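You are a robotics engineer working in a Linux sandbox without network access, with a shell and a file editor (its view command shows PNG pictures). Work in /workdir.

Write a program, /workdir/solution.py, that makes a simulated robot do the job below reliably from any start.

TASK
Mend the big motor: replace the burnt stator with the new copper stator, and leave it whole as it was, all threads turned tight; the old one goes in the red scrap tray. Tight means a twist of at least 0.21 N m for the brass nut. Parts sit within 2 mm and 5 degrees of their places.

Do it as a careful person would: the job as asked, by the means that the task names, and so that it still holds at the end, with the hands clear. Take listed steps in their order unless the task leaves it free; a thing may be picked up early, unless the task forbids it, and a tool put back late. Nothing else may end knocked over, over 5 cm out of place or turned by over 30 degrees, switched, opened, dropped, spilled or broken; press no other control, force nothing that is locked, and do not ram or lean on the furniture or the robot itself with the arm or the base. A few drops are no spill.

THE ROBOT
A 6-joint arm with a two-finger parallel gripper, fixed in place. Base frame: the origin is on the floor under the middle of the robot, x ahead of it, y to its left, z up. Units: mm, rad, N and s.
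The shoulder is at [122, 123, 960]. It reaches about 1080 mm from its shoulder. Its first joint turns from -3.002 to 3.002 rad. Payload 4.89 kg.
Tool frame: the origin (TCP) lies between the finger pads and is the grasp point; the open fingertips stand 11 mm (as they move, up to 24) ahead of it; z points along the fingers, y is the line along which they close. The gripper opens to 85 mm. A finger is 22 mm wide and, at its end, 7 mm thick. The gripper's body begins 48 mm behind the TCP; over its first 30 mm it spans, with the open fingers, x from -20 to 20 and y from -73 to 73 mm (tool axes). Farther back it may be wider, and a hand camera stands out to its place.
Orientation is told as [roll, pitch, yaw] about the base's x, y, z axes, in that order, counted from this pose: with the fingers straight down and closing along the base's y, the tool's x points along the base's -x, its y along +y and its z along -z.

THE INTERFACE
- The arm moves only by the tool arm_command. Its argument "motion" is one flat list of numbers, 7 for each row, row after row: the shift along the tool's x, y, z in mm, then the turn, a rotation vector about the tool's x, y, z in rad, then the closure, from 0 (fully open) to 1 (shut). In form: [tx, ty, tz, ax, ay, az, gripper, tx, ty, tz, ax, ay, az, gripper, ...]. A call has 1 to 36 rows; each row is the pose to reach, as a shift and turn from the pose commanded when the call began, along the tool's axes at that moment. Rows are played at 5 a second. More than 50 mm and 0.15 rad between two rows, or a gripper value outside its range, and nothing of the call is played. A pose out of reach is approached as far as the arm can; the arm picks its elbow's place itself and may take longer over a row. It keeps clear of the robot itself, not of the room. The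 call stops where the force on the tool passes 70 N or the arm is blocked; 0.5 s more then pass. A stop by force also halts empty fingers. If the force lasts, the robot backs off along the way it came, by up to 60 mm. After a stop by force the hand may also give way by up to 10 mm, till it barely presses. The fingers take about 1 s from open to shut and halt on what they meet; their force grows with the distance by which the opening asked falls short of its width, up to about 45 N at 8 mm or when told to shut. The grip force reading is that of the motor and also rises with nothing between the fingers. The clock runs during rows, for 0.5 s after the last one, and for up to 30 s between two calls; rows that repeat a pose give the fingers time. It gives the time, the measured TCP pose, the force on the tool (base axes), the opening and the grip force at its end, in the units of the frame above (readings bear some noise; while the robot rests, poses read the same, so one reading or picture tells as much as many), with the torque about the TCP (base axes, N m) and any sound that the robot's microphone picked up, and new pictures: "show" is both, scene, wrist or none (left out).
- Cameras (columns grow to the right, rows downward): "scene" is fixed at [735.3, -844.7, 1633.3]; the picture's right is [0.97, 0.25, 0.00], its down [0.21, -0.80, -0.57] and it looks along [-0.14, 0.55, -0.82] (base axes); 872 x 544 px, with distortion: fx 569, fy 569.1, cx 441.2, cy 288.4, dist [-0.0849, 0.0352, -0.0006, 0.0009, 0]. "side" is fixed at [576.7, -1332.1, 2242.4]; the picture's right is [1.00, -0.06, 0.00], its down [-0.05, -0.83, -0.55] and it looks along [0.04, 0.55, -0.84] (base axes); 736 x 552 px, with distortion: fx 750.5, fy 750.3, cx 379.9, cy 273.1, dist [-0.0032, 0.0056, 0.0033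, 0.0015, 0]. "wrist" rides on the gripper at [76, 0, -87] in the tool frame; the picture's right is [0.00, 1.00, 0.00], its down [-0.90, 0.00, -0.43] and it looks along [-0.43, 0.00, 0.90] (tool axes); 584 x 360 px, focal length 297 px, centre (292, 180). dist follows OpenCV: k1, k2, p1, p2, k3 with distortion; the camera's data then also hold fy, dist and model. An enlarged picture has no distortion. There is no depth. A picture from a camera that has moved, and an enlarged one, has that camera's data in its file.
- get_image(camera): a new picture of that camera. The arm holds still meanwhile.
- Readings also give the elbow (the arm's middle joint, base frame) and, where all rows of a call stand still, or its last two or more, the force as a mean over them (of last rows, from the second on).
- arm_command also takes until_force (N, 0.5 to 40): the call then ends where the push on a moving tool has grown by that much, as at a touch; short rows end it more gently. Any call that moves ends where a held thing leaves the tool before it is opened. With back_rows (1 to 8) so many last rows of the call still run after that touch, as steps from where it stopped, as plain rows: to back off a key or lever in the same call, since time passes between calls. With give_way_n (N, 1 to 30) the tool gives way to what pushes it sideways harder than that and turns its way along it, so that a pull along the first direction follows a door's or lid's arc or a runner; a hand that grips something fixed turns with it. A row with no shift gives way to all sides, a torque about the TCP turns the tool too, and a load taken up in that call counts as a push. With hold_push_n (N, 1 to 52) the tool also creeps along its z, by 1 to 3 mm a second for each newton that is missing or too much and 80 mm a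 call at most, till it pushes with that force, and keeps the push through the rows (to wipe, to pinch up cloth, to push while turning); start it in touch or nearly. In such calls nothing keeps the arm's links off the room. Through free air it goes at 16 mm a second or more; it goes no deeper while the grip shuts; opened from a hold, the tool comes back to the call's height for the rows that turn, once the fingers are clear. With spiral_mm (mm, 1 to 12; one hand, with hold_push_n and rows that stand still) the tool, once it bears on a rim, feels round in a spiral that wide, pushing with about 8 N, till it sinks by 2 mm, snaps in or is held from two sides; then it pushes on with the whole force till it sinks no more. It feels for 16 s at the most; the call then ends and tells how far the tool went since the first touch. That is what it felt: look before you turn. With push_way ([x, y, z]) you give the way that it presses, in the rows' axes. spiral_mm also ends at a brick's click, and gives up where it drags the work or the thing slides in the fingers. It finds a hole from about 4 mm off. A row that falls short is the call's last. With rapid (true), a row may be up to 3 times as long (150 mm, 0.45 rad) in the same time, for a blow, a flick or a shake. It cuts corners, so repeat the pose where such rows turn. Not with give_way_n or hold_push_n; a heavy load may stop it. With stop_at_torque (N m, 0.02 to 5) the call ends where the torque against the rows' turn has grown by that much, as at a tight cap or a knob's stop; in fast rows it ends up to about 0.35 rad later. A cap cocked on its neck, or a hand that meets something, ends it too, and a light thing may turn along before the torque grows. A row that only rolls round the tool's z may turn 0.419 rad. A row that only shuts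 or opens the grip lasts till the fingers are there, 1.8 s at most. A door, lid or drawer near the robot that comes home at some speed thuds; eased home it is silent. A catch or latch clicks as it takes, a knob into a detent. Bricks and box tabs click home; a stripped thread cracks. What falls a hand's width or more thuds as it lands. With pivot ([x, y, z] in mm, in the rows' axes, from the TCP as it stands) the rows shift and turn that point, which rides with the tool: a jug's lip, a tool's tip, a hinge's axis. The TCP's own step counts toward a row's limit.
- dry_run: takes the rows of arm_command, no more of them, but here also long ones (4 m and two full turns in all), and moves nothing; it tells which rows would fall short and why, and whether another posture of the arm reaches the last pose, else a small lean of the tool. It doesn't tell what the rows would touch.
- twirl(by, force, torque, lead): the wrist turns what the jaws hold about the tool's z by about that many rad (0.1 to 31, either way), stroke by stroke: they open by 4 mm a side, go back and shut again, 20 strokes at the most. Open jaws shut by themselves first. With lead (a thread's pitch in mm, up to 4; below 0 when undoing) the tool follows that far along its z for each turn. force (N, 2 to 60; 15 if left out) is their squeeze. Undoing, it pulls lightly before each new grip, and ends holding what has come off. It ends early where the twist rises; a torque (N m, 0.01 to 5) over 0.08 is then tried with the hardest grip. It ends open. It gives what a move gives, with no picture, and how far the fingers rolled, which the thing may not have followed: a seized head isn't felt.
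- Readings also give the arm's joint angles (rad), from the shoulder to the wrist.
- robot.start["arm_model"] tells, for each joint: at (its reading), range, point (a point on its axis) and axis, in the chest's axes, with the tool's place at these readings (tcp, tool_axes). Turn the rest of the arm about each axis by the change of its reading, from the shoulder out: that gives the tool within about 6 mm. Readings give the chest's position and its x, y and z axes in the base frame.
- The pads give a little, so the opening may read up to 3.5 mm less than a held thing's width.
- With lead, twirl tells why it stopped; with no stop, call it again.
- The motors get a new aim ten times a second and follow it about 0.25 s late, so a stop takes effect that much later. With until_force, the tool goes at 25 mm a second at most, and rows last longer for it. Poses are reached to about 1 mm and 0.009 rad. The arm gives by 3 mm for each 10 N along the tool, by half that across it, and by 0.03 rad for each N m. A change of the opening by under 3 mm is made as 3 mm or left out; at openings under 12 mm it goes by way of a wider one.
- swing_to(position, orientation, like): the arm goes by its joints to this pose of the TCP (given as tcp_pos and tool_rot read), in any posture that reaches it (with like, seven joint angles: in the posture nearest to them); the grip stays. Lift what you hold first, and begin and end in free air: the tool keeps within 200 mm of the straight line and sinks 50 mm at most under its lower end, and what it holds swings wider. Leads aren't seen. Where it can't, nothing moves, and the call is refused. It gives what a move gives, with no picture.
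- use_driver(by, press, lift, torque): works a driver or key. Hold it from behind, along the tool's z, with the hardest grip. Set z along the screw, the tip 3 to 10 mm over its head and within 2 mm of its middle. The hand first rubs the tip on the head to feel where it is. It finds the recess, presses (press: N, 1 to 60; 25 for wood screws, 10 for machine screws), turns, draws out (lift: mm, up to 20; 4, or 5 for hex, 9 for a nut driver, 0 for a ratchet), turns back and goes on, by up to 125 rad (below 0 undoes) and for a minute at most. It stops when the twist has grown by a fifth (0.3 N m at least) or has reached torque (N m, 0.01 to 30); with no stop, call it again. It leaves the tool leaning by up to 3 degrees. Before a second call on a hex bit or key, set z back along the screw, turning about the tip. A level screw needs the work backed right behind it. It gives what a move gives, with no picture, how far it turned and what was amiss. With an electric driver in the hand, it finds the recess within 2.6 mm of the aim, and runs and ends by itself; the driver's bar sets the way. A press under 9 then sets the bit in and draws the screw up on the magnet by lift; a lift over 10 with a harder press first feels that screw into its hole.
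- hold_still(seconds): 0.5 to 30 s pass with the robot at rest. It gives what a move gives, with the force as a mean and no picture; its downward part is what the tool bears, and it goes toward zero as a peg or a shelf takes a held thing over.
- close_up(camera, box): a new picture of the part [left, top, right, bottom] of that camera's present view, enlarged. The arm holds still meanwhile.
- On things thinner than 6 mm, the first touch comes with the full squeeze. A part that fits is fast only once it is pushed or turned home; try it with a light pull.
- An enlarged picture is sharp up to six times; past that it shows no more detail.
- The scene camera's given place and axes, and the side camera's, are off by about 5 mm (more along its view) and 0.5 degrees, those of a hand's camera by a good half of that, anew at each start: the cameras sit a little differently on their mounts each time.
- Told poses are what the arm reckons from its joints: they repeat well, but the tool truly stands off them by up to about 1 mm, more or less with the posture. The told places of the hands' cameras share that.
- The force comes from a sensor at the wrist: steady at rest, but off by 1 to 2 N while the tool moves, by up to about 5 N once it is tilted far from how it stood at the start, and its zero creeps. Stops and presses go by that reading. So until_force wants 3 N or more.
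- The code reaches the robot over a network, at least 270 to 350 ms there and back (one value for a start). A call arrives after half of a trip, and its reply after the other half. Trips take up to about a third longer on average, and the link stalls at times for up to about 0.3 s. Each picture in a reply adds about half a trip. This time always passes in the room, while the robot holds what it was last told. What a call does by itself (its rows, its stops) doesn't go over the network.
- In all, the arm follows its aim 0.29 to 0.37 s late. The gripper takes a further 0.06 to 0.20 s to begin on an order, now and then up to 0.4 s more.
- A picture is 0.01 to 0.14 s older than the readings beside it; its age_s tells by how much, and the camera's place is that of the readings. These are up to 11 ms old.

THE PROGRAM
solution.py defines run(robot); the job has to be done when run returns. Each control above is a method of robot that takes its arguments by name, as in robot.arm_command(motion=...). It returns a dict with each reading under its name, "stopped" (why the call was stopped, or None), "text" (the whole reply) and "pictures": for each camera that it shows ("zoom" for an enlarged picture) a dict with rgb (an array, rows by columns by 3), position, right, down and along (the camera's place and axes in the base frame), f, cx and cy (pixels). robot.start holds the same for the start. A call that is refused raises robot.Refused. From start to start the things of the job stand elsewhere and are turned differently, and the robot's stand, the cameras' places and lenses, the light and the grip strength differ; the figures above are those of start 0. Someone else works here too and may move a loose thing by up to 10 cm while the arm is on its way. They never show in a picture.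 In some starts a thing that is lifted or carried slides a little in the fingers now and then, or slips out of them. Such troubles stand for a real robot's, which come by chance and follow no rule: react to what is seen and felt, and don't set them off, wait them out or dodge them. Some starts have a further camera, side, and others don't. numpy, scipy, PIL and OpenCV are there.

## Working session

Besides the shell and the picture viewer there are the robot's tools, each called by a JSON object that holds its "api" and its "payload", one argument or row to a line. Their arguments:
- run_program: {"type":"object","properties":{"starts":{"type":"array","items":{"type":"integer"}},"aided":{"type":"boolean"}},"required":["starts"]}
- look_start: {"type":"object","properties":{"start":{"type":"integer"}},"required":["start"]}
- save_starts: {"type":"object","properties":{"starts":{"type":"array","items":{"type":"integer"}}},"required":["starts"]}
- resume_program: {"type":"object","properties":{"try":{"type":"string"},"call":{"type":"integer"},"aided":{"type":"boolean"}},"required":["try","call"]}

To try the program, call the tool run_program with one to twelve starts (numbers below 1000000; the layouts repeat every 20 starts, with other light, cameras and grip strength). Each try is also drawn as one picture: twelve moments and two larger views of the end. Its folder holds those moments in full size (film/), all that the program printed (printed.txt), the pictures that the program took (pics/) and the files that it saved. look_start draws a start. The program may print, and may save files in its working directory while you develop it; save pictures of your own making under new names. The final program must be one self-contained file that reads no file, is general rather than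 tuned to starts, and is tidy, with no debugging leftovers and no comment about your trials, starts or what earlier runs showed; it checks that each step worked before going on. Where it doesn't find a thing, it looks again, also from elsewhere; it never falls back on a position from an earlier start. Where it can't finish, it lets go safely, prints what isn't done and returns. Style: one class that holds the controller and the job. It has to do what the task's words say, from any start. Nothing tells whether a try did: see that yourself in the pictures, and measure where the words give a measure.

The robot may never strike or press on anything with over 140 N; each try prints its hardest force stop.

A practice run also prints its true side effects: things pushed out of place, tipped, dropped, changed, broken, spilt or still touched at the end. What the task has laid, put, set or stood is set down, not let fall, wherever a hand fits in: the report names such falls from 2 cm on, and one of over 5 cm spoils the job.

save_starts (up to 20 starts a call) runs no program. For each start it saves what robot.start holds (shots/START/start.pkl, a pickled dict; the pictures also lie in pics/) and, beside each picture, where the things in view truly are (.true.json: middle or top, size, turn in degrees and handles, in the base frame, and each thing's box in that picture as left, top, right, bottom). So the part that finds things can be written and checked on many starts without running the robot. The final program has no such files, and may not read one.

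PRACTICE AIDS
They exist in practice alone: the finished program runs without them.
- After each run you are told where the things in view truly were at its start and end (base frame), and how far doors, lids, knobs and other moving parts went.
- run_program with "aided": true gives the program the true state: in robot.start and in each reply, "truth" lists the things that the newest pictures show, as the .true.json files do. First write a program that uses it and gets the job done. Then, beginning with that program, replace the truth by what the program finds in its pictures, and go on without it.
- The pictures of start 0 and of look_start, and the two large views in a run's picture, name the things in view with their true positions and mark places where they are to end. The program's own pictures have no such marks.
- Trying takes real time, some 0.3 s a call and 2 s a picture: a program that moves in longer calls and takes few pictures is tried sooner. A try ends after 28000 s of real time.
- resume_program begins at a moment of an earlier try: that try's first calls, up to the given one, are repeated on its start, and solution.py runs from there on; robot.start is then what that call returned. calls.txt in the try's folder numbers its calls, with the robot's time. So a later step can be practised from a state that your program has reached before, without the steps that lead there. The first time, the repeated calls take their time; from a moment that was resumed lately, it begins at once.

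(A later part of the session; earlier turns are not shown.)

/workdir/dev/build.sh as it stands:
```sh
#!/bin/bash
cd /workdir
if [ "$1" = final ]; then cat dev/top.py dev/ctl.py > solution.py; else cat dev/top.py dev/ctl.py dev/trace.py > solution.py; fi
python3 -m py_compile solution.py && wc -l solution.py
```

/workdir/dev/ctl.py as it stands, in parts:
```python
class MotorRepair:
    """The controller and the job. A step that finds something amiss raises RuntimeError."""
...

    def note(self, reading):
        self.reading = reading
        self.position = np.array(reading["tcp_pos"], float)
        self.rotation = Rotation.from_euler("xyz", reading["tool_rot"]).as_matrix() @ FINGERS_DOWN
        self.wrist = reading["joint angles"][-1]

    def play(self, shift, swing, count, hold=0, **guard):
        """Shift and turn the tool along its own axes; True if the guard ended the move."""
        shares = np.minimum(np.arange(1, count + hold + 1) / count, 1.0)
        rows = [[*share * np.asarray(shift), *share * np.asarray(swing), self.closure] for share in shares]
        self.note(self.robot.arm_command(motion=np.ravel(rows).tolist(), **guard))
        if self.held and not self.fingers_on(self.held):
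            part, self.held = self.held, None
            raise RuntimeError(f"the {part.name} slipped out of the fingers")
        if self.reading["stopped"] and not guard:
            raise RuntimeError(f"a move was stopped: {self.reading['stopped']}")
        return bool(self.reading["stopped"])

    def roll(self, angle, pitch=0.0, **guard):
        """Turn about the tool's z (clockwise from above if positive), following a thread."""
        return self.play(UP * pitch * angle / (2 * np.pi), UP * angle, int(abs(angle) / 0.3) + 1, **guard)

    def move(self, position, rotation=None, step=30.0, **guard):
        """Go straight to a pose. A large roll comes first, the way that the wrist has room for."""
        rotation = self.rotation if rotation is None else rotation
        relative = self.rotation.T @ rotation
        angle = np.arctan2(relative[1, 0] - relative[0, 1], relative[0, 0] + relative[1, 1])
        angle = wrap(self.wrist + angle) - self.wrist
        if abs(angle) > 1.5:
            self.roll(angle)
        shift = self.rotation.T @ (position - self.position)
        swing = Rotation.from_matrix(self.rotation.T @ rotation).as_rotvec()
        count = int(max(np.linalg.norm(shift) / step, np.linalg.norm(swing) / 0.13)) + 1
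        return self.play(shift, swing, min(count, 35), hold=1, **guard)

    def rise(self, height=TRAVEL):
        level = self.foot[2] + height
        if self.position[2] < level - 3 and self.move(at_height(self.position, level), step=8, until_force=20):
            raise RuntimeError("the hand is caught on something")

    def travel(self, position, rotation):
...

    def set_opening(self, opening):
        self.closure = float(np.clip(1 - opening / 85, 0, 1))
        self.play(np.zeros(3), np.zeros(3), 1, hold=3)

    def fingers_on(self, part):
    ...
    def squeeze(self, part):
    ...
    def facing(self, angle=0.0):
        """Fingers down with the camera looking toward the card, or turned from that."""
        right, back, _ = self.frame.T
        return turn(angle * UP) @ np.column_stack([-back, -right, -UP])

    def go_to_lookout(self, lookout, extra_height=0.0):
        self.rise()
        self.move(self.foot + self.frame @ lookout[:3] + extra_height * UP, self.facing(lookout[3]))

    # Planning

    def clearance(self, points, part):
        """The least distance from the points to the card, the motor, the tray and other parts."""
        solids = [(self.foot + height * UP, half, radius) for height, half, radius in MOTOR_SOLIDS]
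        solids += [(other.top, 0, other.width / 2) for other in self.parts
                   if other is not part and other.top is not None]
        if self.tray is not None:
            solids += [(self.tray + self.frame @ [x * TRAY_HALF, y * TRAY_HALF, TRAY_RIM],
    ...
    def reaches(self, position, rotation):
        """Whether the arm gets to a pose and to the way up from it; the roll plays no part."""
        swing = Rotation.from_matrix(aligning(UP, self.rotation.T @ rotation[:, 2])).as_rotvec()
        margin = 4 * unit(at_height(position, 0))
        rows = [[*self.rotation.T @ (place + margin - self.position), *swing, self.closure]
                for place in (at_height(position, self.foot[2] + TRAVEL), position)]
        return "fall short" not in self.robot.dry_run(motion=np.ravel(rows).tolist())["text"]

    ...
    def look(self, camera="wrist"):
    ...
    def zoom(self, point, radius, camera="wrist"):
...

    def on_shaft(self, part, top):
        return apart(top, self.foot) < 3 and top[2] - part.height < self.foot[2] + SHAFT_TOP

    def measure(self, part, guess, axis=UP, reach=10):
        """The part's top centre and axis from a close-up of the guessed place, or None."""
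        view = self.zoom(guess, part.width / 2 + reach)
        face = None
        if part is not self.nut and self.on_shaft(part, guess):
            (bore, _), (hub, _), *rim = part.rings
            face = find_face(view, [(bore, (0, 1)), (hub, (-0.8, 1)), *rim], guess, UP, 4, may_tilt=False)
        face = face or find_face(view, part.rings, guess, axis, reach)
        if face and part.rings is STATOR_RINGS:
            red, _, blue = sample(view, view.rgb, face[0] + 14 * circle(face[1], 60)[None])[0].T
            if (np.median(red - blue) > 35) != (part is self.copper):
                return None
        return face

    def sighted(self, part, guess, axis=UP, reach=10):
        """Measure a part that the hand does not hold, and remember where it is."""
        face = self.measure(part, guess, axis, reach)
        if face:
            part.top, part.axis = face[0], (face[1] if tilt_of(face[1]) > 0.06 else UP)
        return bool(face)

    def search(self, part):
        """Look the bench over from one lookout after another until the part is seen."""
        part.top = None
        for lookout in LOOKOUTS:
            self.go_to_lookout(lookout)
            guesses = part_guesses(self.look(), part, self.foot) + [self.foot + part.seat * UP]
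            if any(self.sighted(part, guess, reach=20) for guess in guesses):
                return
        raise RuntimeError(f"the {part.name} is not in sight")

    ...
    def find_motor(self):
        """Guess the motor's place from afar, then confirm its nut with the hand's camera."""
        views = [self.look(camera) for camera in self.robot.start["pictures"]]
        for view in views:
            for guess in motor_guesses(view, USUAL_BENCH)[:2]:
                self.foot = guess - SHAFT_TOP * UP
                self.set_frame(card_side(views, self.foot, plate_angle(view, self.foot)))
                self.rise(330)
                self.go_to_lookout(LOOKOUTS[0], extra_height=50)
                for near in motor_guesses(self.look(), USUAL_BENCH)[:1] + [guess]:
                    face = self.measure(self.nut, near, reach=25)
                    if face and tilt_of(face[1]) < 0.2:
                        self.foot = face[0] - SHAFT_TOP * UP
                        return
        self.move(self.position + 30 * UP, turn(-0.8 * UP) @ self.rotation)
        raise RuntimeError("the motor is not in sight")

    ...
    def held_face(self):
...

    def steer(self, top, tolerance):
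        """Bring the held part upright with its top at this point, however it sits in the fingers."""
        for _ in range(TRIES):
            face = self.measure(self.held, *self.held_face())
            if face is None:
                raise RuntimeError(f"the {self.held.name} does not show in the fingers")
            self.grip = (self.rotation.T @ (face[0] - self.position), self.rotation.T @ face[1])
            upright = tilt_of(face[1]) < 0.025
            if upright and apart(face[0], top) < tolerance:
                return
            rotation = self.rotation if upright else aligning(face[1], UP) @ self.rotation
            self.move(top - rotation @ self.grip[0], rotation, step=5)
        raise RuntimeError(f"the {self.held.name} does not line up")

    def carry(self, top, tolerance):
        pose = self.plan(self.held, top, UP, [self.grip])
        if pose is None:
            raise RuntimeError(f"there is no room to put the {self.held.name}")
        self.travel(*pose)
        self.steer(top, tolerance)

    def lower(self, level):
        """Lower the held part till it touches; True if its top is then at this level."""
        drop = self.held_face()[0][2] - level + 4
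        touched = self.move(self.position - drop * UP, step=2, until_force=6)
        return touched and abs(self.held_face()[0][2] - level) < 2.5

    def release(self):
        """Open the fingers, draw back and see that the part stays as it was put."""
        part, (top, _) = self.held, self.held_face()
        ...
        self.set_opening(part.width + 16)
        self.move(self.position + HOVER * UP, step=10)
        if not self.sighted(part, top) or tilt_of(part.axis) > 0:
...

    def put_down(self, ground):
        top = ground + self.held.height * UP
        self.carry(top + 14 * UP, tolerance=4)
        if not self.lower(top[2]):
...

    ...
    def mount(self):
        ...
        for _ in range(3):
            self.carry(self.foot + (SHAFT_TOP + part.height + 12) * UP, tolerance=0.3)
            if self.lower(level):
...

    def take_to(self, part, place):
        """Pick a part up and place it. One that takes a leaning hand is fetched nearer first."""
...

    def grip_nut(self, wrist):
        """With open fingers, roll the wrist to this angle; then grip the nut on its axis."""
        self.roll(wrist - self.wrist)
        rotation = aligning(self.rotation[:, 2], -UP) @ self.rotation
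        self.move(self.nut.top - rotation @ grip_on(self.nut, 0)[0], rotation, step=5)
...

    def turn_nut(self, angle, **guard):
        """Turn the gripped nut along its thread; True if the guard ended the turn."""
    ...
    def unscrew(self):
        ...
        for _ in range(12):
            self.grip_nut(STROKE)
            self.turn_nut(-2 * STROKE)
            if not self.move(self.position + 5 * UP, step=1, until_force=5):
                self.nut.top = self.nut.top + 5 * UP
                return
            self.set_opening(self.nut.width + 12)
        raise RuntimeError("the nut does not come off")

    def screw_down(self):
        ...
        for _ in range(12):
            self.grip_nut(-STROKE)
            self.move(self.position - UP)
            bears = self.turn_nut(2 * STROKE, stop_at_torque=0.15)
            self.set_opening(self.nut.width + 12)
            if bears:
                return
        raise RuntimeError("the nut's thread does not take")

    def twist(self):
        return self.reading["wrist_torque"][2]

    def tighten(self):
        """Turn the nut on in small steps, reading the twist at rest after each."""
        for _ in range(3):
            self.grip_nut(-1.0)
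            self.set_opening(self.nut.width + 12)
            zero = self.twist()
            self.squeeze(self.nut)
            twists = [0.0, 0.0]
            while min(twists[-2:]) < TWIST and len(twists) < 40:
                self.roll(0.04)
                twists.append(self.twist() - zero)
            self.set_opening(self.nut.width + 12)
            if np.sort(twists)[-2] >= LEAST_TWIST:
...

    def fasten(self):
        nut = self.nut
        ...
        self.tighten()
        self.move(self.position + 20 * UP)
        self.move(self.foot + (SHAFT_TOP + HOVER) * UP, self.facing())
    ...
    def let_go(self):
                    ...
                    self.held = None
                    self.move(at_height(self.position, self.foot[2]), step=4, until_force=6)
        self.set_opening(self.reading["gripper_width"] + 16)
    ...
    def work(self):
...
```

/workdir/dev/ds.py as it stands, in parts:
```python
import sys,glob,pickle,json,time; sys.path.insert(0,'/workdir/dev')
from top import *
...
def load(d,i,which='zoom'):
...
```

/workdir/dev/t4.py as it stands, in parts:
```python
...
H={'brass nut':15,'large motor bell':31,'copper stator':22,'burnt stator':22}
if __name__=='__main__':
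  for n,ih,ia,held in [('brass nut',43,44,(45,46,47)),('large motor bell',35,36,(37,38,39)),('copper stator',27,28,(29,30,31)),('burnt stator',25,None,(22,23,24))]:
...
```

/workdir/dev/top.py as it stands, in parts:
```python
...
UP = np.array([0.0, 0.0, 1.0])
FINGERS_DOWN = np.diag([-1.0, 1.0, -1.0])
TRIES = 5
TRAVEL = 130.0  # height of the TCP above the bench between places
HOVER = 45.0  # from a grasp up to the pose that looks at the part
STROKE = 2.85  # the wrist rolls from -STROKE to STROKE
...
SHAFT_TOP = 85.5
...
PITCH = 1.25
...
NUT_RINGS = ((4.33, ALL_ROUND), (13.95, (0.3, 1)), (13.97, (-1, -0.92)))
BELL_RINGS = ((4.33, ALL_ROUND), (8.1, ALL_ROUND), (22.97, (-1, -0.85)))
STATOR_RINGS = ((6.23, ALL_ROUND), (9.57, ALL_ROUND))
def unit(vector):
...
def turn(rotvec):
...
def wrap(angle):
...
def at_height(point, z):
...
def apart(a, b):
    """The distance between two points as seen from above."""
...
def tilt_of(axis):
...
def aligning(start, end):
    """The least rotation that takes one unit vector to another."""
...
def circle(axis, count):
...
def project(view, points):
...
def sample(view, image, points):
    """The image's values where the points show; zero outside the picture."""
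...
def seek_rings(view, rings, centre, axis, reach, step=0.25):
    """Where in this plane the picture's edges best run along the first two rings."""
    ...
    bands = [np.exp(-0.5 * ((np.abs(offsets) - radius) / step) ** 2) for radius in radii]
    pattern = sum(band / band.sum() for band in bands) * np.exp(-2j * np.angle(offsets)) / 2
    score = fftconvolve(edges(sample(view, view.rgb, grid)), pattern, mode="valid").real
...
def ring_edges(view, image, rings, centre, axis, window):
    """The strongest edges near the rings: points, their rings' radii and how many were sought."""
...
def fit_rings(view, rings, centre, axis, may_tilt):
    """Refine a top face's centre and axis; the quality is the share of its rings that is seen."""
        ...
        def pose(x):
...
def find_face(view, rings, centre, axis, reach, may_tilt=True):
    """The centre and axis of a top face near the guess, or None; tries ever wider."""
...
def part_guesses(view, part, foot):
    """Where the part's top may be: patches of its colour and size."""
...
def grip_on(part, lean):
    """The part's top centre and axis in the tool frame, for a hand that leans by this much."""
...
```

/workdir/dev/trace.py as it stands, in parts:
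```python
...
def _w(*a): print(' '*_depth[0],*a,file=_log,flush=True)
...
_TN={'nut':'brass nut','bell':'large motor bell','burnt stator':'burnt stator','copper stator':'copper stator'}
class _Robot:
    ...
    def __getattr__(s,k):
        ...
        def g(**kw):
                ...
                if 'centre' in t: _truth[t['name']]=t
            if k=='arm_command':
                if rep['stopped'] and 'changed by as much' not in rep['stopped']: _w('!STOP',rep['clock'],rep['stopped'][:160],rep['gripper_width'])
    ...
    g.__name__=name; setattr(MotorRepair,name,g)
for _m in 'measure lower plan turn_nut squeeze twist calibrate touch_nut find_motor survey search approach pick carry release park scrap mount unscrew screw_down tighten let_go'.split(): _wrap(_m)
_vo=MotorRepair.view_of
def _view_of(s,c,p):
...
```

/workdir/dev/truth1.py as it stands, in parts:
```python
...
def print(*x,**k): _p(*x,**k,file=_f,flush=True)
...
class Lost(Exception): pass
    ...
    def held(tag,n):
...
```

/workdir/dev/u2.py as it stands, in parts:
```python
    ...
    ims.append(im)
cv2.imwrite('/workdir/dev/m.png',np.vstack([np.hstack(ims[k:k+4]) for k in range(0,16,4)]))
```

```bash
cd /workdir; python3 - <<'E'
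s=open('dev/ctl.py').read()
def rep(a,b,cnt=1):
    global s
    assert s.count(a)>=1,a
    s=s.replace(a,b) if cnt==0 else s.replace(a,b,cnt)
def between(a,b,new):
    global s
    i=s.index(a); j=s.index(b,i); s=s[:i]+new+s[j:]
between('    def note(','    def set_opening','''    def note(self, reading):
        """Take in the arm's readings. The commanded pose (aim) starts anew from the measured one."""
        self.reading = reading
        self.position = np.array(reading["tcp_pos"], float)
        self.rotation = Rotation.from_euler("xyz", reading["tool_rot"]).as_matrix() @ FINGERS_DOWN
        self.wrist = reading["joint angles"][-1]
        self.aim, self.aim_rotation = self.position, self.rotation

    def play(self, shift, swing, count, hold=0, **guard):
        """Shift and turn the tool along its own axes; True if the guard ended the move."""
        aim = self.aim + self.aim_rotation @ shift, self.aim_rotation @ turn(swing)
        shares = np.minimum(np.arange(1, count + hold + 1) / count, 1.0)
        rows = [[*share * shift, *share * swing, self.closure] for share in shares]
        self.note(self.robot.arm_command(motion=np.ravel(rows).tolist(), **guard))
        stopped, fell_short = self.reading["stopped"], "out of reach" in self.reading["text"]
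        if not stopped and not fell_short:
            self.aim, self.aim_rotation = aim
        if self.held and not self.fingers_on(self.held):
            part, self.held = self.held, None
            raise RuntimeError(f"the {part.name} slipped out of the fingers")
        if fell_short or stopped and not guard:
            raise RuntimeError(f"a move ended early ({stopped or 'out of reach'})")
        return bool(stopped)

    def roll(self, angle, pitch=0.0, **guard):
        """Turn about the tool's z (clockwise from above if positive), following a thread."""
        return self.play(UP * pitch * angle / (2 * np.pi), UP * angle, int(abs(angle) / 0.35) + 1, **guard)

    def move(self, position, rotation=None, step=30.0, **guard):
        """Go straight to a pose. A large roll comes first, the way that the wrist has room for."""
        rotation = self.aim_rotation if rotation is None else rotation
        relative = self.aim_rotation.T @ rotation
        angle = np.arctan2(relative[1, 0] - relative[0, 1], relative[0, 0] + relative[1, 1])
        angle = wrap(self.wrist + angle) - self.wrist
        if abs(angle) > 1.5:
            self.roll(angle)
        shift = self.aim_rotation.T @ (position - self.aim)
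        swing = Rotation.from_matrix(self.aim_rotation.T @ rotation).as_rotvec()
        count = int(max(np.linalg.norm(shift) / step, np.linalg.norm(swing) / 0.13)) + 1
        return self.play(shift, swing, min(count, 35), hold=1, **guard)

    def rise(self, height=TRAVEL):
        if self.aim[2] < self.foot[2] + height - 1:
            self.move(at_height(self.aim, self.foot[2] + height), step=18)

    def travel(self, position, rotation):
        """Go up, over and down to a pose, feeling the way over the last stretch."""
        if apart(position, self.aim) > 8 or np.abs(rotation - self.aim_rotation).max() > 0.1:
            self.rise()
            self.move(at_height(position, max(position[2], self.foot[2] + TRAVEL)), rotation)
        if self.aim[2] > position[2] + 50:
            self.move(position + 25 * UP, rotation, step=18)
        if np.linalg.norm(position - self.aim) > 0.1 and self.move(position, rotation, step=6, until_force=8):
            raise RuntimeError("something is in the way")

''')
between('    def go_to_lookout','    # Planning','''    def go_to_lookout(self, lookout, extra_height=0.0):
        """Go to a pose that overlooks the bench, or as near to it as the arm reaches."""
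        position = self.foot + self.frame @ lookout[:3] + extra_height * UP
        rotation = self.facing(lookout[3])
        for _ in range(10):
            if self.reaches(position, rotation):
                break
            position = position - 25 * unit(at_height(position, 0))
        self.rise()
        self.move(position, rotation)

''')
rep('aligning(UP, self.rotation.T @ rotation[:, 2])','aligning(UP, self.aim_rotation.T @ rotation[:, 2])')
rep('[[*self.rotation.T @ (place + margin - self.position), *swing','[[*self.aim_rotation.T @ (place + margin - self.aim), *swing')
rep('self.move(self.position + 30 * UP, turn(-0.8 * UP) @ self.rotation)','self.move(self.aim + 30 * UP, turn(-0.8 * UP) @ self.aim_rotation)')
between('    def steer(','    def carry','''    def steer(self, top):
        """Bring the held part upright with its top at this point, however it sits in the fingers."""
        for _ in range(TRIES):
            face = self.measure(self.held, *self.held_face())
            if face is None:
                raise RuntimeError(f"the {self.held.name} does not show in the fingers")
            self.grip = (self.rotation.T @ (face[0] - self.position), self.rotation.T @ face[1])
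            axis = self.aim_rotation @ self.grip[1]
            rotation = self.aim_rotation if tilt_of(axis) < 0.02 else aligning(axis, UP) @ self.aim_rotation
            self.move(top - rotation @ self.grip[0], rotation, step=5)
            if tilt_of(axis) < 0.05 and apart(face[0], top) < 2.5:
                return
        raise RuntimeError(f"the {self.held.name} does not line up")

''')
rep('def carry(self, top, tolerance):','def carry(self, top):'); rep('self.steer(top, tolerance)','self.steer(top)')
rep(', tolerance=4)',')'); rep(', tolerance=0.3)',')')
rep('self.move(self.position - drop * UP, step=2','self.move(self.aim - drop * UP, step=2')
rep('self.move(self.position + HOVER * UP, step=10)','self.move(self.aim + HOVER * UP, step=10)')
rep('rotation = aligning(self.rotation[:, 2], -UP) @ self.rotation','rotation = aligning(self.aim_rotation[:, 2], -UP) @ self.aim_rotation')
rep('self.move(self.position + 5 * UP, step=1','self.move(self.aim + 5 * UP, step=1')
rep('''            self.move(self.position - UP)
''','''            self.move(self.aim - UP)
''')
between('    def twist(','    def fasten','''    def tighten(self):
        """Twist the nut in rising steps; the pads may slip in the last, but the first must hold."""
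        reached = []
        for twist in TWISTS:
            self.place_on_nut(0.0)
            self.note(self.robot.twirl(by=1.5, force=20, torque=twist, lead=PITCH))
            reached.append("rose to the torque" in (self.reading["stopped"] or ""))
        self.set_opening(self.nut.width + 12)
        if not any(reached):
            raise RuntimeError("the nut does not get tight")

''')
between('    def grip_nut','    def turn_nut','''    def place_on_nut(self, wrist):
        """With open fingers, roll the wrist to this angle and centre the hand on the nut."""
        self.set_opening(self.nut.width + 12)
        self.roll(wrist - self.wrist)
        rotation = aligning(self.aim_rotation[:, 2], -UP) @ self.aim_rotation
        self.move(self.nut.top - rotation @ grip_on(self.nut, 0)[0], rotation, step=5)

''')
rep('''            self.grip_nut(STROKE)
''','''            self.place_on_nut(STROKE)
            self.squeeze(self.nut)
''')
rep('''                return
            self.set_opening(self.nut.width + 12)
        raise RuntimeError("the nut does not come off")''','''                return
        raise RuntimeError("the nut does not come off")''')
rep('''            self.grip_nut(-STROKE)
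            self.move(self.aim - UP)
            bears = self.turn_nut(2 * STROKE, stop_at_torque=0.15)
            self.set_opening(self.nut.width + 12)
            if bears:
''','''            self.place_on_nut(-STROKE)
            self.squeeze(self.nut)
            self.move(self.aim - UP)
            if self.turn_nut(2 * STROKE, stop_at_torque=0.15):
''')
rep('self.move(self.position + 20 * UP)','self.move(self.aim + 20 * UP)')
rep('self.move(at_height(self.position, self.foot[2]), step=4','self.move(at_height(self.aim, self.foot[2]), step=4')
open('dev/ctl.py','w').write(s)
s=open('dev/top.py').read()
between('TWIST =','LEANS','TWISTS = (0.3, 0.45, 0.45)  # each well over the 0.21 N m that counts as tight\n')
open('dev/top.py','w').write(s)
s=open('dev/trace.py').read()
rep(' squeeze twist calibrate',' squeeze calibrate')
rep("            if k=='arm_command':","            if k=='twirl': _w('twirl',kw['torque'],rep['stopped'],rep.get('fingers rolled'))\n            if k=='arm_command':")
rep("_vo=MotorRepair.view_of","""_pl=MotorRepair.play; _ef=open('err.txt','w')
def _play(s,shift,swing,count,hold=0,**g):
    r=_pl(s,shift,swing,count,hold,**g)
    print(s.reading['clock'],np.linalg.norm(shift),np.linalg.norm(swing),int(r),np.linalg.norm(s.reading['contact_force']),*(s.position-s.aim),*Rotation.from_matrix(s.rotation@s.aim_rotation.T).as_rotvec(),file=_ef,flush=True); return r
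MotorRepair.play=_play
_vo=MotorRepair.view_of""")
open('dev/trace.py','w').write(s)
E
dev/build.sh
```

```text
962 solution.py
```

{"api": "run_program", "payload": {
  "starts": [0,2,6,7,13,19,23,24,25,28],
  "aided": true
}}

```text
start 0: the program ran to its end; ended at 612 s after 307 calls; force stops 0; side effects: none; picture: runs/020_start0/film.png
truly, at the start (base frame, mm): copper stator middle [716.0, -549.0, 751.0], turned -61.0 degrees; large motor bell middle [679.0, -438.0, 795.0], turned -45.0 degrees; brass nut middle [679.0, -438.0, 818.0], turned -45.0 degrees; burnt stator middle [679.0, -438.0, 790.0], turned -45.0 degrees; red scrap tray top [566.0, -311.0, 744.0], turned -45.0 degrees; door lever middle [609.0, 130.0, 1021.0], turned to -0.0 degrees (shut 0.0, open 40.0); door middle [404.0, 334.0, 999.0], turned to 0.0 degrees (shut 0.0, open 100.0); red scrap tray middle [566.0, -311.0, 752.0], turned -45.0 degrees
truly, at the end (base frame, mm): copper stator middle [679.0, -439.0, 790.0], turned -74.0 degrees; large motor bell middle [679.0, -438.0, 795.0], turned -50.0 degrees; brass nut middle [679.0, -438.0, 818.0], turned -51.0 degrees; burnt stator middle [565.0, -313.0, 755.0], turned -45.0 degrees; red scrap tray top [566.0, -311.0, 744.0], turned -45.0 degrees; red banana plug middle [886.0, -681.0, 746.0], turned -45.0 degrees; red test lead middle [852.0, -760.0, 743.0]; red scrap tray middle [566.0, -311.0, 752.0], turned -45.0 degrees; leaflet middle [850.0, -291.0, 873.0], turned -45.0 degrees; red banana plug middle [930.0, -725.0, 746.0], turned -45.0 degrees; black banana plug middle [967.0, -762.0, 746.0], turned -45.0 degrees
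truly, parts that move: door lever turns from 0 (shut) to 40 (open) degrees: -0 at the start, -0 to -0 on the way, -0 at the end; door turns from 0 (shut) to 100 (open) degrees: 0 at the start, 0 to 0 on the way, 0 at the end
Setback: the copper stator slipped out of the fingers.
The motor has its copper stator, the nut is tight and the burnt stator is in the tray.

start 2: the program ran to its end; ended at 765 s after 408 calls; force stops 0; side effects: none; picture: runs/020_start2/film.png
truly, at the start (base frame, mm): copper stator middle [690.0, -488.0, 751.0], turned -131.0 degrees; large motor bell middle [643.0, -544.0, 795.0], turned -45.0 degrees; brass nut middle [643.0, -544.0, 818.0], turned -45.0 degrees; burnt stator middle [643.0, -544.0, 790.0], turned -45.0 degrees; red scrap tray top [530.0, -417.0, 744.0], turned -45.0 degrees; red scrap tray middle [530.0, -417.0, 752.0], turned -45.0 degrees
truly, at the end (base frame, mm): copper stator middle [644.0, -544.0, 790.0], turned -132.0 degrees; large motor bell middle [643.0, -544.0, 795.0], turned -53.0 degrees; brass nut middle [643.0, -544.0, 818.0], turned -46.0 degrees; burnt stator middle [531.0, -418.0, 755.0], turned -52.0 degrees; red scrap tray top [530.0, -417.0, 744.0], turned -45.0 degrees; red scrap tray middle [530.0, -417.0, 752.0], turned -45.0 degrees; leaflet middle [782.0, -386.0, 873.0], turned -46.0 degrees; red banana plug middle [851.0, -787.0, 746.0], turned -45.0 degrees; red test lead middle [816.0, -866.0, 743.0]; red banana plug middle [894.0, -831.0, 746.0], turned -45.0 degrees
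Setback: the bell slipped out of the fingers.
The motor has its copper stator, the nut is tight and the burnt stator is in the tray.

start 6: the program ran to its end; ended at 720 s after 365 calls; force stops 0; side effects: none; picture: runs/020_start6/film.png
truly, at the start (base frame, mm): copper stator middle [862.0, -578.0, 751.0], turned 92.0 degrees; large motor bell middle [750.0, -438.0, 795.0], turned -45.0 degrees; brass nut middle [750.0, -438.0, 818.0], turned -45.0 degrees; burnt stator middle [750.0, -438.0, 790.0], turned -45.0 degrees; red scrap tray top [636.0, -311.0, 744.0], turned -45.0 degrees; door lever middle [679.0, 130.0, 1021.0], turned to -0.0 degrees (shut 0.0, open 40.0); door middle [475.0, 334.0, 999.0], turned to 0.0 degrees (shut 0.0, open 100.0); red scrap tray middle [636.0, -311.0, 752.0], turned -45.0 degrees
truly, at the end (base frame, mm): copper stator middle [749.0, -438.0, 790.0], turned 148.0 degrees; large motor bell middle [750.0, -438.0, 795.0], turned -46.0 degrees; brass nut middle [750.0, -438.0, 818.0], turned -51.0 degrees; burnt stator middle [636.0, -310.0, 755.0], turned -45.0 degrees; red scrap tray top [636.0, -311.0, 744.0], turned -45.0 degrees; red banana plug middle [957.0, -681.0, 746.0], turned -45.0 degrees; red scrap tray middle [636.0, -311.0, 752.0], turned -45.0 degrees; red test lead middle [922.0, -760.0, 743.0]; leaflet middle [914.0, -289.0, 873.0], turned -44.0 degrees; red banana plug middle [1001.0, -725.0, 746.0], turned -45.0 degrees; black banana plug middle [1037.0, -762.0, 746.0], turned -45.0 degrees
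truly, parts that move: door lever turns from 0 (shut) to 40 (open) degrees: -0 at the start, -0 to -0 on the way, -0 at the end; door turns from 0 (shut) to 100 (open) degrees: 0 at the start, 0 to 0 on the way, 0 at the end
Setback: the copper stator slipped out of the fingers.
Setback: the bell did not stay as it was put.
The motor has its copper stator, the nut is tight and the burnt stator is in the tray.

start 7: the program ran to its end; ended at 599 s after 319 calls; force stops 0; side effects: none; picture: runs/020_start7/film.png
truly, at the start (base frame, mm): copper stator middle [861.0, -460.0, 751.0], turned -112.0 degrees; large motor bell middle [750.0, -368.0, 795.0], turned -45.0 degrees; brass nut middle [750.0, -368.0, 818.0], turned -45.0 degrees; burnt stator middle [750.0, -368.0, 790.0], turned -45.0 degrees; red scrap tray top [636.0, -240.0, 744.0], turned -45.0 degrees; red scrap tray middle [636.0, -240.0, 752.0], turned -45.0 degrees
truly, at the end (base frame, mm): copper stator middle [750.0, -368.0, 790.0], turned -97.0 degrees; large motor bell middle [750.0, -368.0, 795.0], turned -53.0 degrees; brass nut middle [750.0, -368.0, 818.0], turned -54.0 degrees; burnt stator middle [635.0, -242.0, 755.0], turned -45.0 degrees; red scrap tray top [636.0, -240.0, 744.0], turned -45.0 degrees; leaflet middle [895.0, -235.0, 873.0], turned -41.0 degrees; red banana plug middle [957.0, -610.0, 746.0], turned -45.0 degrees; red test lead middle [922.0, -689.0, 743.0]; red scrap tray middle [636.0, -240.0, 752.0], turned -45.0 degrees; red banana plug middle [1001.0, -654.0, 746.0], turned -45.0 degrees; black banana plug middle [1037.0, -691.0, 746.0], turned -45.0 degrees
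Setback: the nut slipped out of the fingers.
The motor has its copper stator, the nut is tight and the burnt stator is in the tray.

start 13: the program ran to its end; ended at 598 s after 301 calls; force stops 0; side effects: none; picture: runs/020_start13/film.png
truly, at the start (base frame, mm): copper stator middle [849.0, -565.0, 751.0], turned -2.0 degrees; large motor bell middle [750.0, -438.0, 795.0], turned -45.0 degrees; brass nut middle [750.0, -438.0, 818.0], turned -45.0 degrees; burnt stator middle [750.0, -438.0, 790.0], turned -45.0 degrees; red scrap tray top [636.0, -311.0, 744.0], turned -45.0 degrees; red scrap tray middle [636.0, -311.0, 752.0], turned -45.0 degrees
truly, at the end (base frame, mm): copper stator middle [750.0, -439.0, 790.0], turned 42.0 degrees; large motor bell middle [750.0, -438.0, 795.0], turned -48.0 degrees; brass nut middle [750.0, -438.0, 818.0], turned -51.0 degrees; burnt stator middle [636.0, -310.0, 755.0], turned -45.0 degrees; red scrap tray top [636.0, -311.0, 744.0], turned -45.0 degrees; red banana plug middle [957.0, -681.0, 746.0], turned -45.0 degrees; red scrap tray middle [636.0, -311.0, 752.0], turned -45.0 degrees; red test lead middle [922.0, -760.0, 743.0]; leaflet middle [899.0, -276.0, 873.0], turned -44.0 degrees; red banana plug middle [1001.0, -725.0, 746.0], turned -45.0 degrees; black banana plug middle [1037.0, -762.0, 746.0], turned -45.0 degrees
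The motor has its copper stator, the nut is tight and the burnt stator is in the tray.

start 19: the program ran to its end; ended at 833 s after 470 calls; force stops 0; side effects: none; picture: runs/020_start19/film.png
truly, at the start (base frame, mm): copper stator middle [780.0, -584.0, 751.0], turned 113.0 degrees; large motor bell middle [714.0, -403.0, 795.0], turned -45.0 degrees; brass nut middle [714.0, -403.0, 818.0], turned -45.0 degrees; burnt stator middle [714.0, -403.0, 790.0], turned -45.0 degrees; red scrap tray top [601.0, -276.0, 744.0], turned -45.0 degrees; door lever middle [644.0, 165.0, 1021.0], turned to -0.0 degrees (shut 0.0, open 40.0); leaflet middle [842.0, -258.0, 873.0], turned -48.0 degrees; red scrap tray middle [601.0, -276.0, 752.0], turned -45.0 degrees
truly, at the end (base frame, mm): copper stator middle [714.0, -403.0, 790.0], turned 127.0 degrees; large motor bell middle [714.0, -403.0, 795.0], turned -50.0 degrees; brass nut middle [714.0, -403.0, 818.0], turned -56.0 degrees; burnt stator middle [601.0, -275.0, 755.0], turned -45.0 degrees; red scrap tray top [601.0, -276.0, 744.0], turned -45.0 degrees; leaflet middle [842.0, -258.0, 873.0], turned -48.0 degrees; red banana plug middle [921.0, -646.0, 746.0], turned -45.0 degrees; red scrap tray middle [601.0, -276.0, 752.0], turned -45.0 degrees; red test lead middle [887.0, -724.0, 743.0]; red banana plug middle [965.0, -689.0, 746.0], turned -45.0 degrees
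truly, parts that move: door lever turns from 0 (shut) to 40 (open) degrees: -0 at the start, -0 to -0 on the way, -0 at the end
Setback: the burnt stator does not stay in sight.
Setback: the burnt stator does not stay in sight.
The motor has its copper stator, the nut is tight and the burnt stator is in the tray.

start 23: the program ran to its end; ended at 567 s after 272 calls; force stops 0; side effects: none; picture: runs/020_start23/film.png
truly, at the start (base frame, mm): copper stator middle [619.0, -471.0, 751.0], turned -126.0 degrees; large motor bell middle [643.0, -332.0, 795.0], turned -45.0 degrees; brass nut middle [643.0, -332.0, 818.0], turned -45.0 degrees; burnt stator middle [643.0, -332.0, 790.0], turned -45.0 degrees; red scrap tray top [530.0, -205.0, 744.0], turned -45.0 degrees; red scrap tray middle [530.0, -205.0, 752.0], turned -45.0 degrees; leaflet middle [758.0, -185.0, 873.0], turned -46.0 degrees
truly, at the end (base frame, mm): copper stator middle [644.0, -333.0, 790.0], turned -126.0 degrees; large motor bell middle [643.0, -332.0, 795.0], turned -49.0 degrees; brass nut middle [643.0, -332.0, 818.0], turned -59.0 degrees; burnt stator middle [532.0, -204.0, 755.0], turned -45.0 degrees; red scrap tray top [530.0, -205.0, 744.0], turned -45.0 degrees; leaflet middle [758.0, -185.0, 873.0], turned -46.0 degrees; red banana plug middle [851.0, -575.0, 746.0], turned -45.0 degrees; red scrap tray middle [530.0, -205.0, 752.0], turned -45.0 degrees; red test lead middle [816.0, -654.0, 743.0]; red banana plug middle [894.0, -619.0, 746.0], turned -45.0 degrees
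The motor has its copper stator, the nut is tight and the burnt stator is in the tray.

start 24: the program ran to its end; ended at 566 s after 272 calls; force stops 0; side effects: none; picture: runs/020_start24/film.png
truly, at the start (base frame, mm): copper stator middle [494.0, -495.0, 751.0], turned 38.0 degrees; large motor bell middle [608.0, -368.0, 795.0], turned -45.0 degrees; brass nut middle [608.0, -368.0, 818.0], turned -45.0 degrees; burnt stator middle [608.0, -368.0, 790.0], turned -45.0 degrees; red scrap tray top [495.0, -240.0, 744.0], turned -45.0 degrees; red scrap tray middle [495.0, -240.0, 752.0], turned -45.0 degrees; leaflet middle [762.0, -222.0, 873.0], turned -40.0 degrees
truly, at the end (base frame, mm): copper stator middle [608.0, -368.0, 790.0], turned 38.0 degrees; large motor bell middle [608.0, -368.0, 795.0], turned -49.0 degrees; brass nut middle [608.0, -368.0, 818.0], turned -48.0 degrees; burnt stator middle [496.0, -240.0, 755.0], turned -48.0 degrees; red scrap tray top [495.0, -240.0, 744.0], turned -45.0 degrees; red banana plug middle [815.0, -610.0, 746.0], turned -45.0 degrees; red scrap tray middle [495.0, -240.0, 752.0], turned -45.0 degrees; leaflet middle [762.0, -222.0, 873.0], turned -40.0 degrees; red test lead middle [781.0, -689.0, 743.0]; red banana plug middle [859.0, -654.0, 746.0], turned -45.0 degrees
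The motor has its copper stator, the nut is tight and the burnt stator is in the tray.

start 25: the program ran to its end; ended at 558 s after 273 calls; force stops 0; side effects: none; picture: runs/020_start25/film.png
truly, at the start (base frame, mm): copper stator middle [613.0, -427.0, 751.0], turned -105.0 degrees; large motor bell middle [679.0, -297.0, 795.0], turned -45.0 degrees; brass nut middle [679.0, -297.0, 818.0], turned -45.0 degrees; burnt stator middle [679.0, -297.0, 790.0], turned -45.0 degrees; red scrap tray top [566.0, -170.0, 744.0], turned -45.0 degrees; red scrap tray middle [566.0, -170.0, 752.0], turned -45.0 degrees
truly, at the end (base frame, mm): copper stator middle [679.0, -297.0, 790.0], turned -105.0 degrees; large motor bell middle [679.0, -297.0, 795.0], turned -50.0 degrees; brass nut middle [679.0, -297.0, 818.0], turned -57.0 degrees; burnt stator middle [565.0, -169.0, 755.0], turned -45.0 degrees; red scrap tray top [566.0, -170.0, 744.0], turned -45.0 degrees; red banana plug middle [886.0, -540.0, 746.0], turned -45.0 degrees; red scrap tray middle [566.0, -170.0, 752.0], turned -45.0 degrees; leaflet middle [829.0, -148.0, 873.0], turned -49.0 degrees; red test lead middle [852.0, -618.0, 743.0]; red banana plug middle [930.0, -583.0, 746.0], turned -45.0 degrees; black banana plug middle [967.0, -620.0, 746.0], turned -45.0 degrees
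The motor has its copper stator, the nut is tight and the burnt stator is in the tray.

start 28: the program ran to its end; ended at 806 s after 431 calls; force stops 0; side effects: none; picture: runs/020_start28/film.png
truly, at the start (base frame, mm): copper stator middle [721.0, -547.0, 751.0], turned 60.0 degrees; large motor bell middle [643.0, -474.0, 795.0], turned -45.0 degrees; brass nut middle [643.0, -474.0, 818.0], turned -45.0 degrees; burnt stator middle [643.0, -474.0, 790.0], turned -45.0 degrees; red scrap tray top [530.0, -346.0, 744.0], turned -45.0 degrees; red scrap tray middle [530.0, -346.0, 752.0], turned -45.0 degrees
truly, at the end (base frame, mm): copper stator middle [644.0, -474.0, 790.0], turned 60.0 degrees; large motor bell middle [643.0, -474.0, 795.0], turned -51.0 degrees; brass nut middle [643.0, -474.0, 818.0], turned -47.0 degrees; burnt stator middle [527.0, -348.0, 755.0], turned -45.0 degrees; red scrap tray top [530.0, -346.0, 744.0], turned -45.0 degrees; red banana plug middle [851.0, -716.0, 746.0], turned -45.0 degrees; leaflet middle [814.0, -339.0, 873.0], turned -49.0 degrees; red test lead middle [816.0, -795.0, 743.0]; red scrap tray middle [530.0, -346.0, 752.0], turned -45.0 degrees; red banana plug middle [894.0, -760.0, 746.0], turned -45.0 degrees; black banana plug middle [931.0, -797.0, 746.0], turned -45.0 degrees
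Setback: the burnt stator does not stay in sight.
Setback: the burnt stator does not stay in sight.
The motor has its copper stator, the nut is tight and the burnt stator is in the tray.
```

```bash
cd /workdir; cat > dev/flags.py <<'E'
import sys,glob,re,numpy as np
for d in sorted(glob.glob('/workdir/runs/'+sys.argv[1]+'*')):
    L=open(d+'/log.txt').read().split('\n'); out=[]; prev=''
    for i,l in enumerate(L):
        if '!' in l and 'torque grew' not in l and 'heard' not in l:
            t=l.strip()
            if t.startswith('!RAISE') and prev.startswith('!RAISE'): prev=t; continue
            prev=t
            t=re.sub(r'; the commanded.*one','',t); t=re.sub(r' +',' ',t)
            out.append(t[:150])
        elif l.strip(): prev=l.strip()
    tw=[l.split()[1] for l in L if l.strip().startswith('twirl') and 'rose' not in l]
    n=int(sys.argv[2]) if len(sys.argv)>2 else 6
    if out or tw: print('==',d.split('/')[-1],'twirl fails',tw); print('\n'.join('   '+o for o in out[:n]))
E
python3 dev/flags.py 020 5; python3 - <<'E'
import numpy as np,glob
np.set_printoptions(precision=2,suppress=True,linewidth=170)
for f in sorted(glob.glob('/workdir/runs/020*/err.txt'))[:4]:
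    a=np.loadtxt(f); a=a[(a[:,3]==0)&(a[:,4]<2)]
    mv=a[:,1]+a[:,2]>0; e=a[mv,5:8]; r=a[mv,8:]*1000
    print(e.mean(0),e.std(0),np.abs(e).max(0),'rot',r.mean(0),r.std(0),'autocorr',np.corrcoef(e[1:,0],e[:-1,0])[0,1].round(2))
E
grep -h "lower(" runs/020*/log.txt | grep -c False
```

```text
== 020_start0 twirl fails []
   245 measure burnt stator [ 678.79 -438.2 800.46] -> !None q 0.62 true [679.0, -438.0, 790.0] tilt 0 yaw -45.0 z25
   251 measure burnt stator [ 604.79 -528.2 761.46] -> !None q 0.31 true [679.0, -438.0, 790.0] tilt 0 yaw -45.0 z27
   251 measure burnt stator [ 848.79 -278.2 761.46] -> !None q 0.19 true [679.0, -438.0, 790.0] tilt 0 yaw -45.0 z28
   251 measure burnt stator [ 962.79 -316.2 761.46] -> !None q 0.34 true [679.0, -438.0, 790.0] tilt 0 yaw -45.0 z29
   251 measure burnt stator [ 680.79 -428.2 761.46] -> !None q 0.61 true [679.0, -438.0, 790.0] tilt 0 yaw -45.0 z30
== 020_start19 twirl fails []
   243 measure burnt stator [ 714.33 -402.5 801.16] -> !None q 0.62 true [714.0, -403.0, 790.0] tilt 0 yaw -45.0 z25
   249 measure burnt stator [ 626.33 -490.5 762.16] -> !None q 0.30 true [714.0, -403.0, 790.0] tilt 0 yaw -45.0 z27
   249 measure burnt stator [ 834.33 -236.5 762.16] -> !None q 0.23 true [714.0, -403.0, 790.0] tilt 0 yaw -45.0 z28
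   249 measure burnt stator [ 936.33 -282.5 762.16] -> !None q 0.35 true [714.0, -403.0, 790.0] tilt 0 yaw -45.0 z29
   249 measure burnt stator [1092.33 -384.5 762.16] -> !None q 0.24 true [714.0, -403.0, 790.0] tilt 0 yaw -45.0 z30
== 020_start2 twirl fails []
   !STOP 229.0 stopped in row 5: the held thing left the tool 24.4
   !RAISE pick the bell slipped out of the fingers
   238 measure bell [ 775.68 -372.92 771.96] -> !None q 0.32 true [643.0, -544.0, 795.0] tilt 0 yaw -42.0 z25
   238 measure bell [ 387.68 -450.92 771.96] -> !None q 0.15 true [643.0, -544.0, 795.0] tilt 0 yaw -42.0 z26
   238 measure bell [ 541.68 -166.92 771.96] -> !None q 0.00 true [643.0, -544.0, 795.0] tilt 0 yaw -42.0 z27
== 020_start28 twirl fails []
   249 measure burnt stator [ 643.34 -473.72 801.06] -> !None q 0.62 true [643.0, -474.0, 790.0] tilt 0 yaw -45.0 z25
   255 measure burnt stator [ 569.34 -561.72 762.06] -> !None q 0.31 true [643.0, -474.0, 790.0] tilt 0 yaw -45.0 z27
   255 measure burnt stator [ 809.34 -325.72 762.06] -> !None q 0.20 true [643.0, -474.0, 790.0] tilt 0 yaw -45.0 z28
   255 measure burnt stator [ 917.34 -365.72 762.06] -> !None q 0.33 true [643.0, -474.0, 790.0] tilt 0 yaw -45.0 z29
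   255 measure burnt stator [ 641.34 -467.72 762.06] -> !None q 0.54 true [643.0, -474.0, 790.0] tilt 0 yaw -45.0 z30
== 020_start6 twirl fails []
   !STOP 344.8 stopped in row 6: the held thing left the tool 0.0
   !RAISE pick the copper stator slipped out of the fingers
   432 measure bell [ 749.4 -438.7 811.13] -> !None q 0.61 true [750.0, -438.0, 795.0] tilt 1 yaw -43.0 z47
   !RAISE release the bell did not stay as it was put
   443 measure bell [ 637.45 -326.28 771.06] -> !None q 0.28 true [750.0, -438.0, 795.0] tilt 1 yaw -43.0 z50
== 020_start7 twirl fails []
   !STOP 177.5 stopped in row 11: the held thing left the tool 0.0
   !RAISE carry the nut slipped out of the fingers
[-0.04  0.05 -0.04] [0.23 0.32 0.32] [0.61 0.97 1.16] rot [0.32 0.1  0.93] [1.9  1.89 2.98] autocorr 0.37
[-0.09  0.09 -0.02] [0.37 0.4  0.37] [1.55 1.15 0.94] rot [-0.29 -1.35  0.2 ] [2.17 2.56 3.16] autocorr 0.62
[ 0.15 -0.19 -0.03] [0.37 0.39 0.37] [1.3  1.5  1.05] rot [-0.32  0.34  0.58] [1.62 1.59 2.83] autocorr 0.52
[-0.1  -0.19 -0.16] [0.35 0.41 0.28] [1.28 1.48 0.86] rot [ 0.11 -0.71  0.75] [1.52 1.92 3.05] autocorr 0.47
0
```

```bash
cd /workdir/dev; cat > zs.py <<'E'
import sys,glob,pickle; sys.path.insert(0,'/workdir/dev')
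from top import *
np.set_printoptions(precision=2,suppress=True,linewidth=170)
def zl(f):
    D=pickle.load(open(f,'rb')); D['view'].rgb=D['view'].rgb.astype(np.float32); return D
RINGS={'nut':NUT_RINGS,'bell':BELL_RINGS,'burnt stator':STATOR_RINGS,'copper stator':STATOR_RINGS}
TN={'nut':'brass nut','bell':'large motor bell','burnt stator':'burnt stator','copper stator':'copper stator'}
H={'nut':15,'bell':31,'burnt stator':22,'copper stator':22}
def montage(ims,cols,W=480):
    ims=[cv2.resize(i,(W,W*360//584),interpolation=cv2.INTER_AREA) for i in ims]
    while len(ims)%cols: ims.append(np.zeros_like(ims[0]))
    cv2.imwrite('/workdir/dev/m.png',np.vstack([np.hstack(ims[k:k+cols]) for k in range(0,len(ims),cols)]))
if __name__=='__main__':
    ims=[]
    for n in sys.argv[3:]:
        for f in sorted(glob.glob('/workdir/runs/'+n+'.pkl')):
            im=pickle.load(open(f,'rb'))['view'].rgb[:,:,::-1].astype(np.uint8).copy()
            cv2.putText(im,f.split('runs/')[1][4:-4],(4,20),0,0.7,(0,255,255),2); ims.append(im)
    montage(ims,int(sys.argv[1]),int(sys.argv[2]))
E
cat > u4.py <<'E'
from zs import *
ims=[]
for f in ['020_start19/z_025','020_start6/z_047','020_start23/z_021']:
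    D=zl(f'/workdir/runs/{f}.pkl'); v=D['view']; g=D['args'][0]
    (bore,_),(hub,_),*rim=RINGS[D['part']]; rings=[(bore,(0,1)),(hub,(-0.8,1)),*rim]
    sc,c,ax=seek_rings(v,rings,g,UP,4); q,c,ax=fit_rings(v,rings,c,ax,False)
    pts,rad,n=ring_edges(v,cv2.GaussianBlur(v.rgb,(0,0),0.8),rings,c,ax,0.35)
    res=np.linalg.norm(pts-c,axis=1)-rad
    print(f,q,c-g,n,[(r,(rad==r).sum(),np.percentile(res[rad==r],[10,50,90])) for r in set(rad)])
    im=cv2.resize((np.sqrt(v.rgb/255)*255)[:,:,::-1].astype(np.uint8),None,fx=2,fy=2)
    for p,r in zip(project(v,pts),res): cv2.circle(im,tuple(np.int32((p+.5)*2)),2,(0,255,0) if abs(r)<.12 else (0,0,255),-1)
    h,w=im.shape[:2]; ims.append(im[h//4:3*h//4,w//4:3*w//4])
montage(ims,3,500)
E
python3 u4.py
```

```text
020_start19/z_025 0.5982905982905983 [ 0.07  0.19 -0.14] 117 [(np.float64(9.57), np.int64(72), array([-0.06, -0.  ,  0.06])), (np.float64(6.23), np.int64(19), array([-0.33, -0.28, -0.17]))]
020_start6/z_047 0.5757575757575758 [-0.38 -0.41  0.89] 132 [(np.float64(8.1), np.int64(71), array([-0.16, -0.06,  0.06])), (np.float64(4.33), np.int64(20), array([-0.31, -0.28,  0.03])), (np.float64(22.97), np.int64(16), array([-0.03,  0.05,  0.1 ]))]
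020_start23/z_021 0.7196969696969697 [ 0.1   0.41 -0.12] 132 [(np.float64(8.1), np.int64(71), array([-0.07,  0.01,  0.06])), (np.float64(4.33), np.int64(38), array([-0.31, -0.19,  0.15])), (np.float64(22.97), np.int64(16), array([-0.09, -0.  ,  0.07]))]
```

View /workdir/dev/m.png

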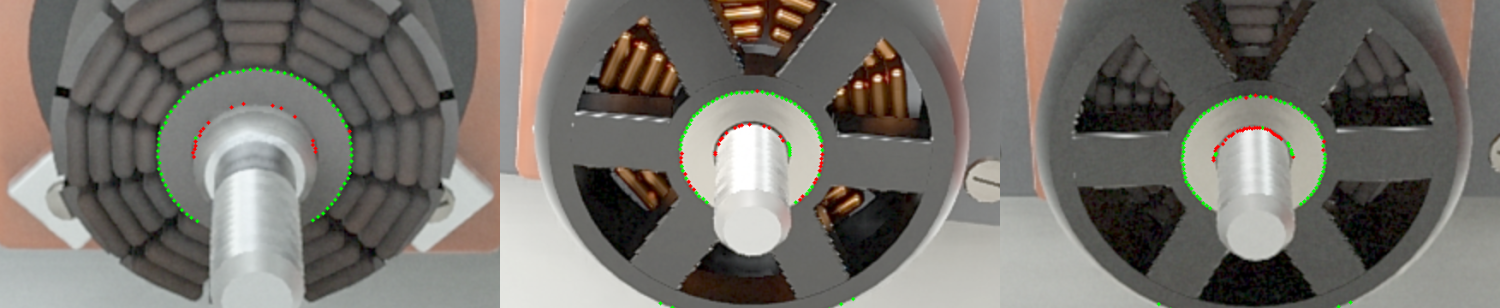

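```bash
cd /workdir; cat > dev/ed.py <<'E'
class Ed:
    def __init__(s,f): s.f='/workdir/dev/'+f; s.s=open(s.f).read()
    def rep(s,a,b):
        assert s.s.count(a)>=1,a
        s.s=s.s.replace(a,b); return s
    def between(s,a,b,new):
        i=s.s.index(a); j=s.s.index(b,i); s.s=s.s[:i]+new+s.s[j:]; return s
    def save(s): open(s.f,'w').write(s.s)
E
cd dev; python3 - <<'E'
from ed import Ed
e=Ed('ctl.py')
e.between('    def on_shaft','    def sighted','''    def on_shaft(self, part, top):
        return apart(top, self.foot) < 3 and part.seat - 5 < top[2] - self.foot[2] < SHAFT_TOP + part.height

    def measure(self, part, guess, axis=UP, reach=10):
        """The part's top centre and axis from a close-up of the guessed place, or None."""
        view = self.zoom(guess, part.width / 2 + reach)
        face = None
        if part is not self.nut and self.on_shaft(part, guess):
            hub = (part.rings[1][0], (-0.8, 1))  # the shaft hides the bore and the hub's far edge
            face = find_face(view, [hub], guess, UP, 4, may_tilt=False)
        if not face or not self.on_shaft(part, face[0]):
            face = find_face(view, part.rings, guess, axis, reach)
        if face and part.rings is STATOR_RINGS:
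            red, _, blue = sample(view, view.rgb, face[0] + 14 * circle(face[1], 60)[None])[0].T
            if (np.median(red - blue) > 35) != (part is self.copper):
                return None
        return face

''')
e.rep('guesses = part_guesses(self.look(), part, self.foot) + [self.foot + part.seat * UP]','guesses = [self.foot + part.seat * UP] + part_guesses(self.look(), part, self.foot)')
e.save()
e=Ed('top.py'); e.rep('np.exp(-2j * np.angle(offsets)) / 2','np.exp(-2j * np.angle(offsets)) / len(bands)'); e.save()
E
cat > drop.py <<'E'


# ---- practice drops ----
_rng=np.random.default_rng(); _done=set(); _carry=MotorRepair.carry; _first=_rng.integers(0,4); _cnt=[0]
def _drop_carry(s,top):
    key=(s.held.name,apart(top,s.foot)<5)
    if key not in _done:
        _done.add(key); _cnt[0]+=1
        if _cnt[0]>_first:
            part=s.held; away=unit(at_height((s.aim if key[1] else top)-s.foot,0)); r=_rng.uniform(3,60)
            s.rise(); s.move(s.foot+TRAVEL*UP+away*r,s.facing()); s.held=None
            s.set_opening(part.width+6); s.robot.hold_still(seconds=2); s.set_opening(85); s.move(s.aim+100*UP-60*s.frame[:,1]); s.look('scene'); s.look()
            t=_truth[_TN[part.name]]; print('DROP',part.name,'r %.0f'%r,np.round((np.array(t['centre'])-s.foot)@s.frame),'tilt',t['tilt'])
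            raise RuntimeError('practice drop')
    return _carry(s,top)
MotorRepair.carry=_drop_carry
_let=MotorRepair.let_go; _sb=[0]
_search=MotorRepair.search
def _search2(s,p):
    try: return _search(s,p)
    except RuntimeError: print('NOT FOUND'); raise SystemExit
MotorRepair.search=_search2
MotorRepair.fasten=lambda s: s.take_to(s.nut,s.mount)
def print(*a,_p=print,**k):
    if 'file' in k or not str(a[0]).startswith('Setback: practice'): _p(*a,**k)
def run(robot):
    try: MotorRepair(_Robot(robot)).work()
    except SystemExit: pass
    except Exception:
        _w(_tb.format_exc()); print(_tb.format_exc()[-600:])
E
cd ..; cat dev/top.py dev/ctl.py dev/trace.py dev/drop.py > solution.py; python3 -m py_compile solution.py
```

```text
(no output)
```

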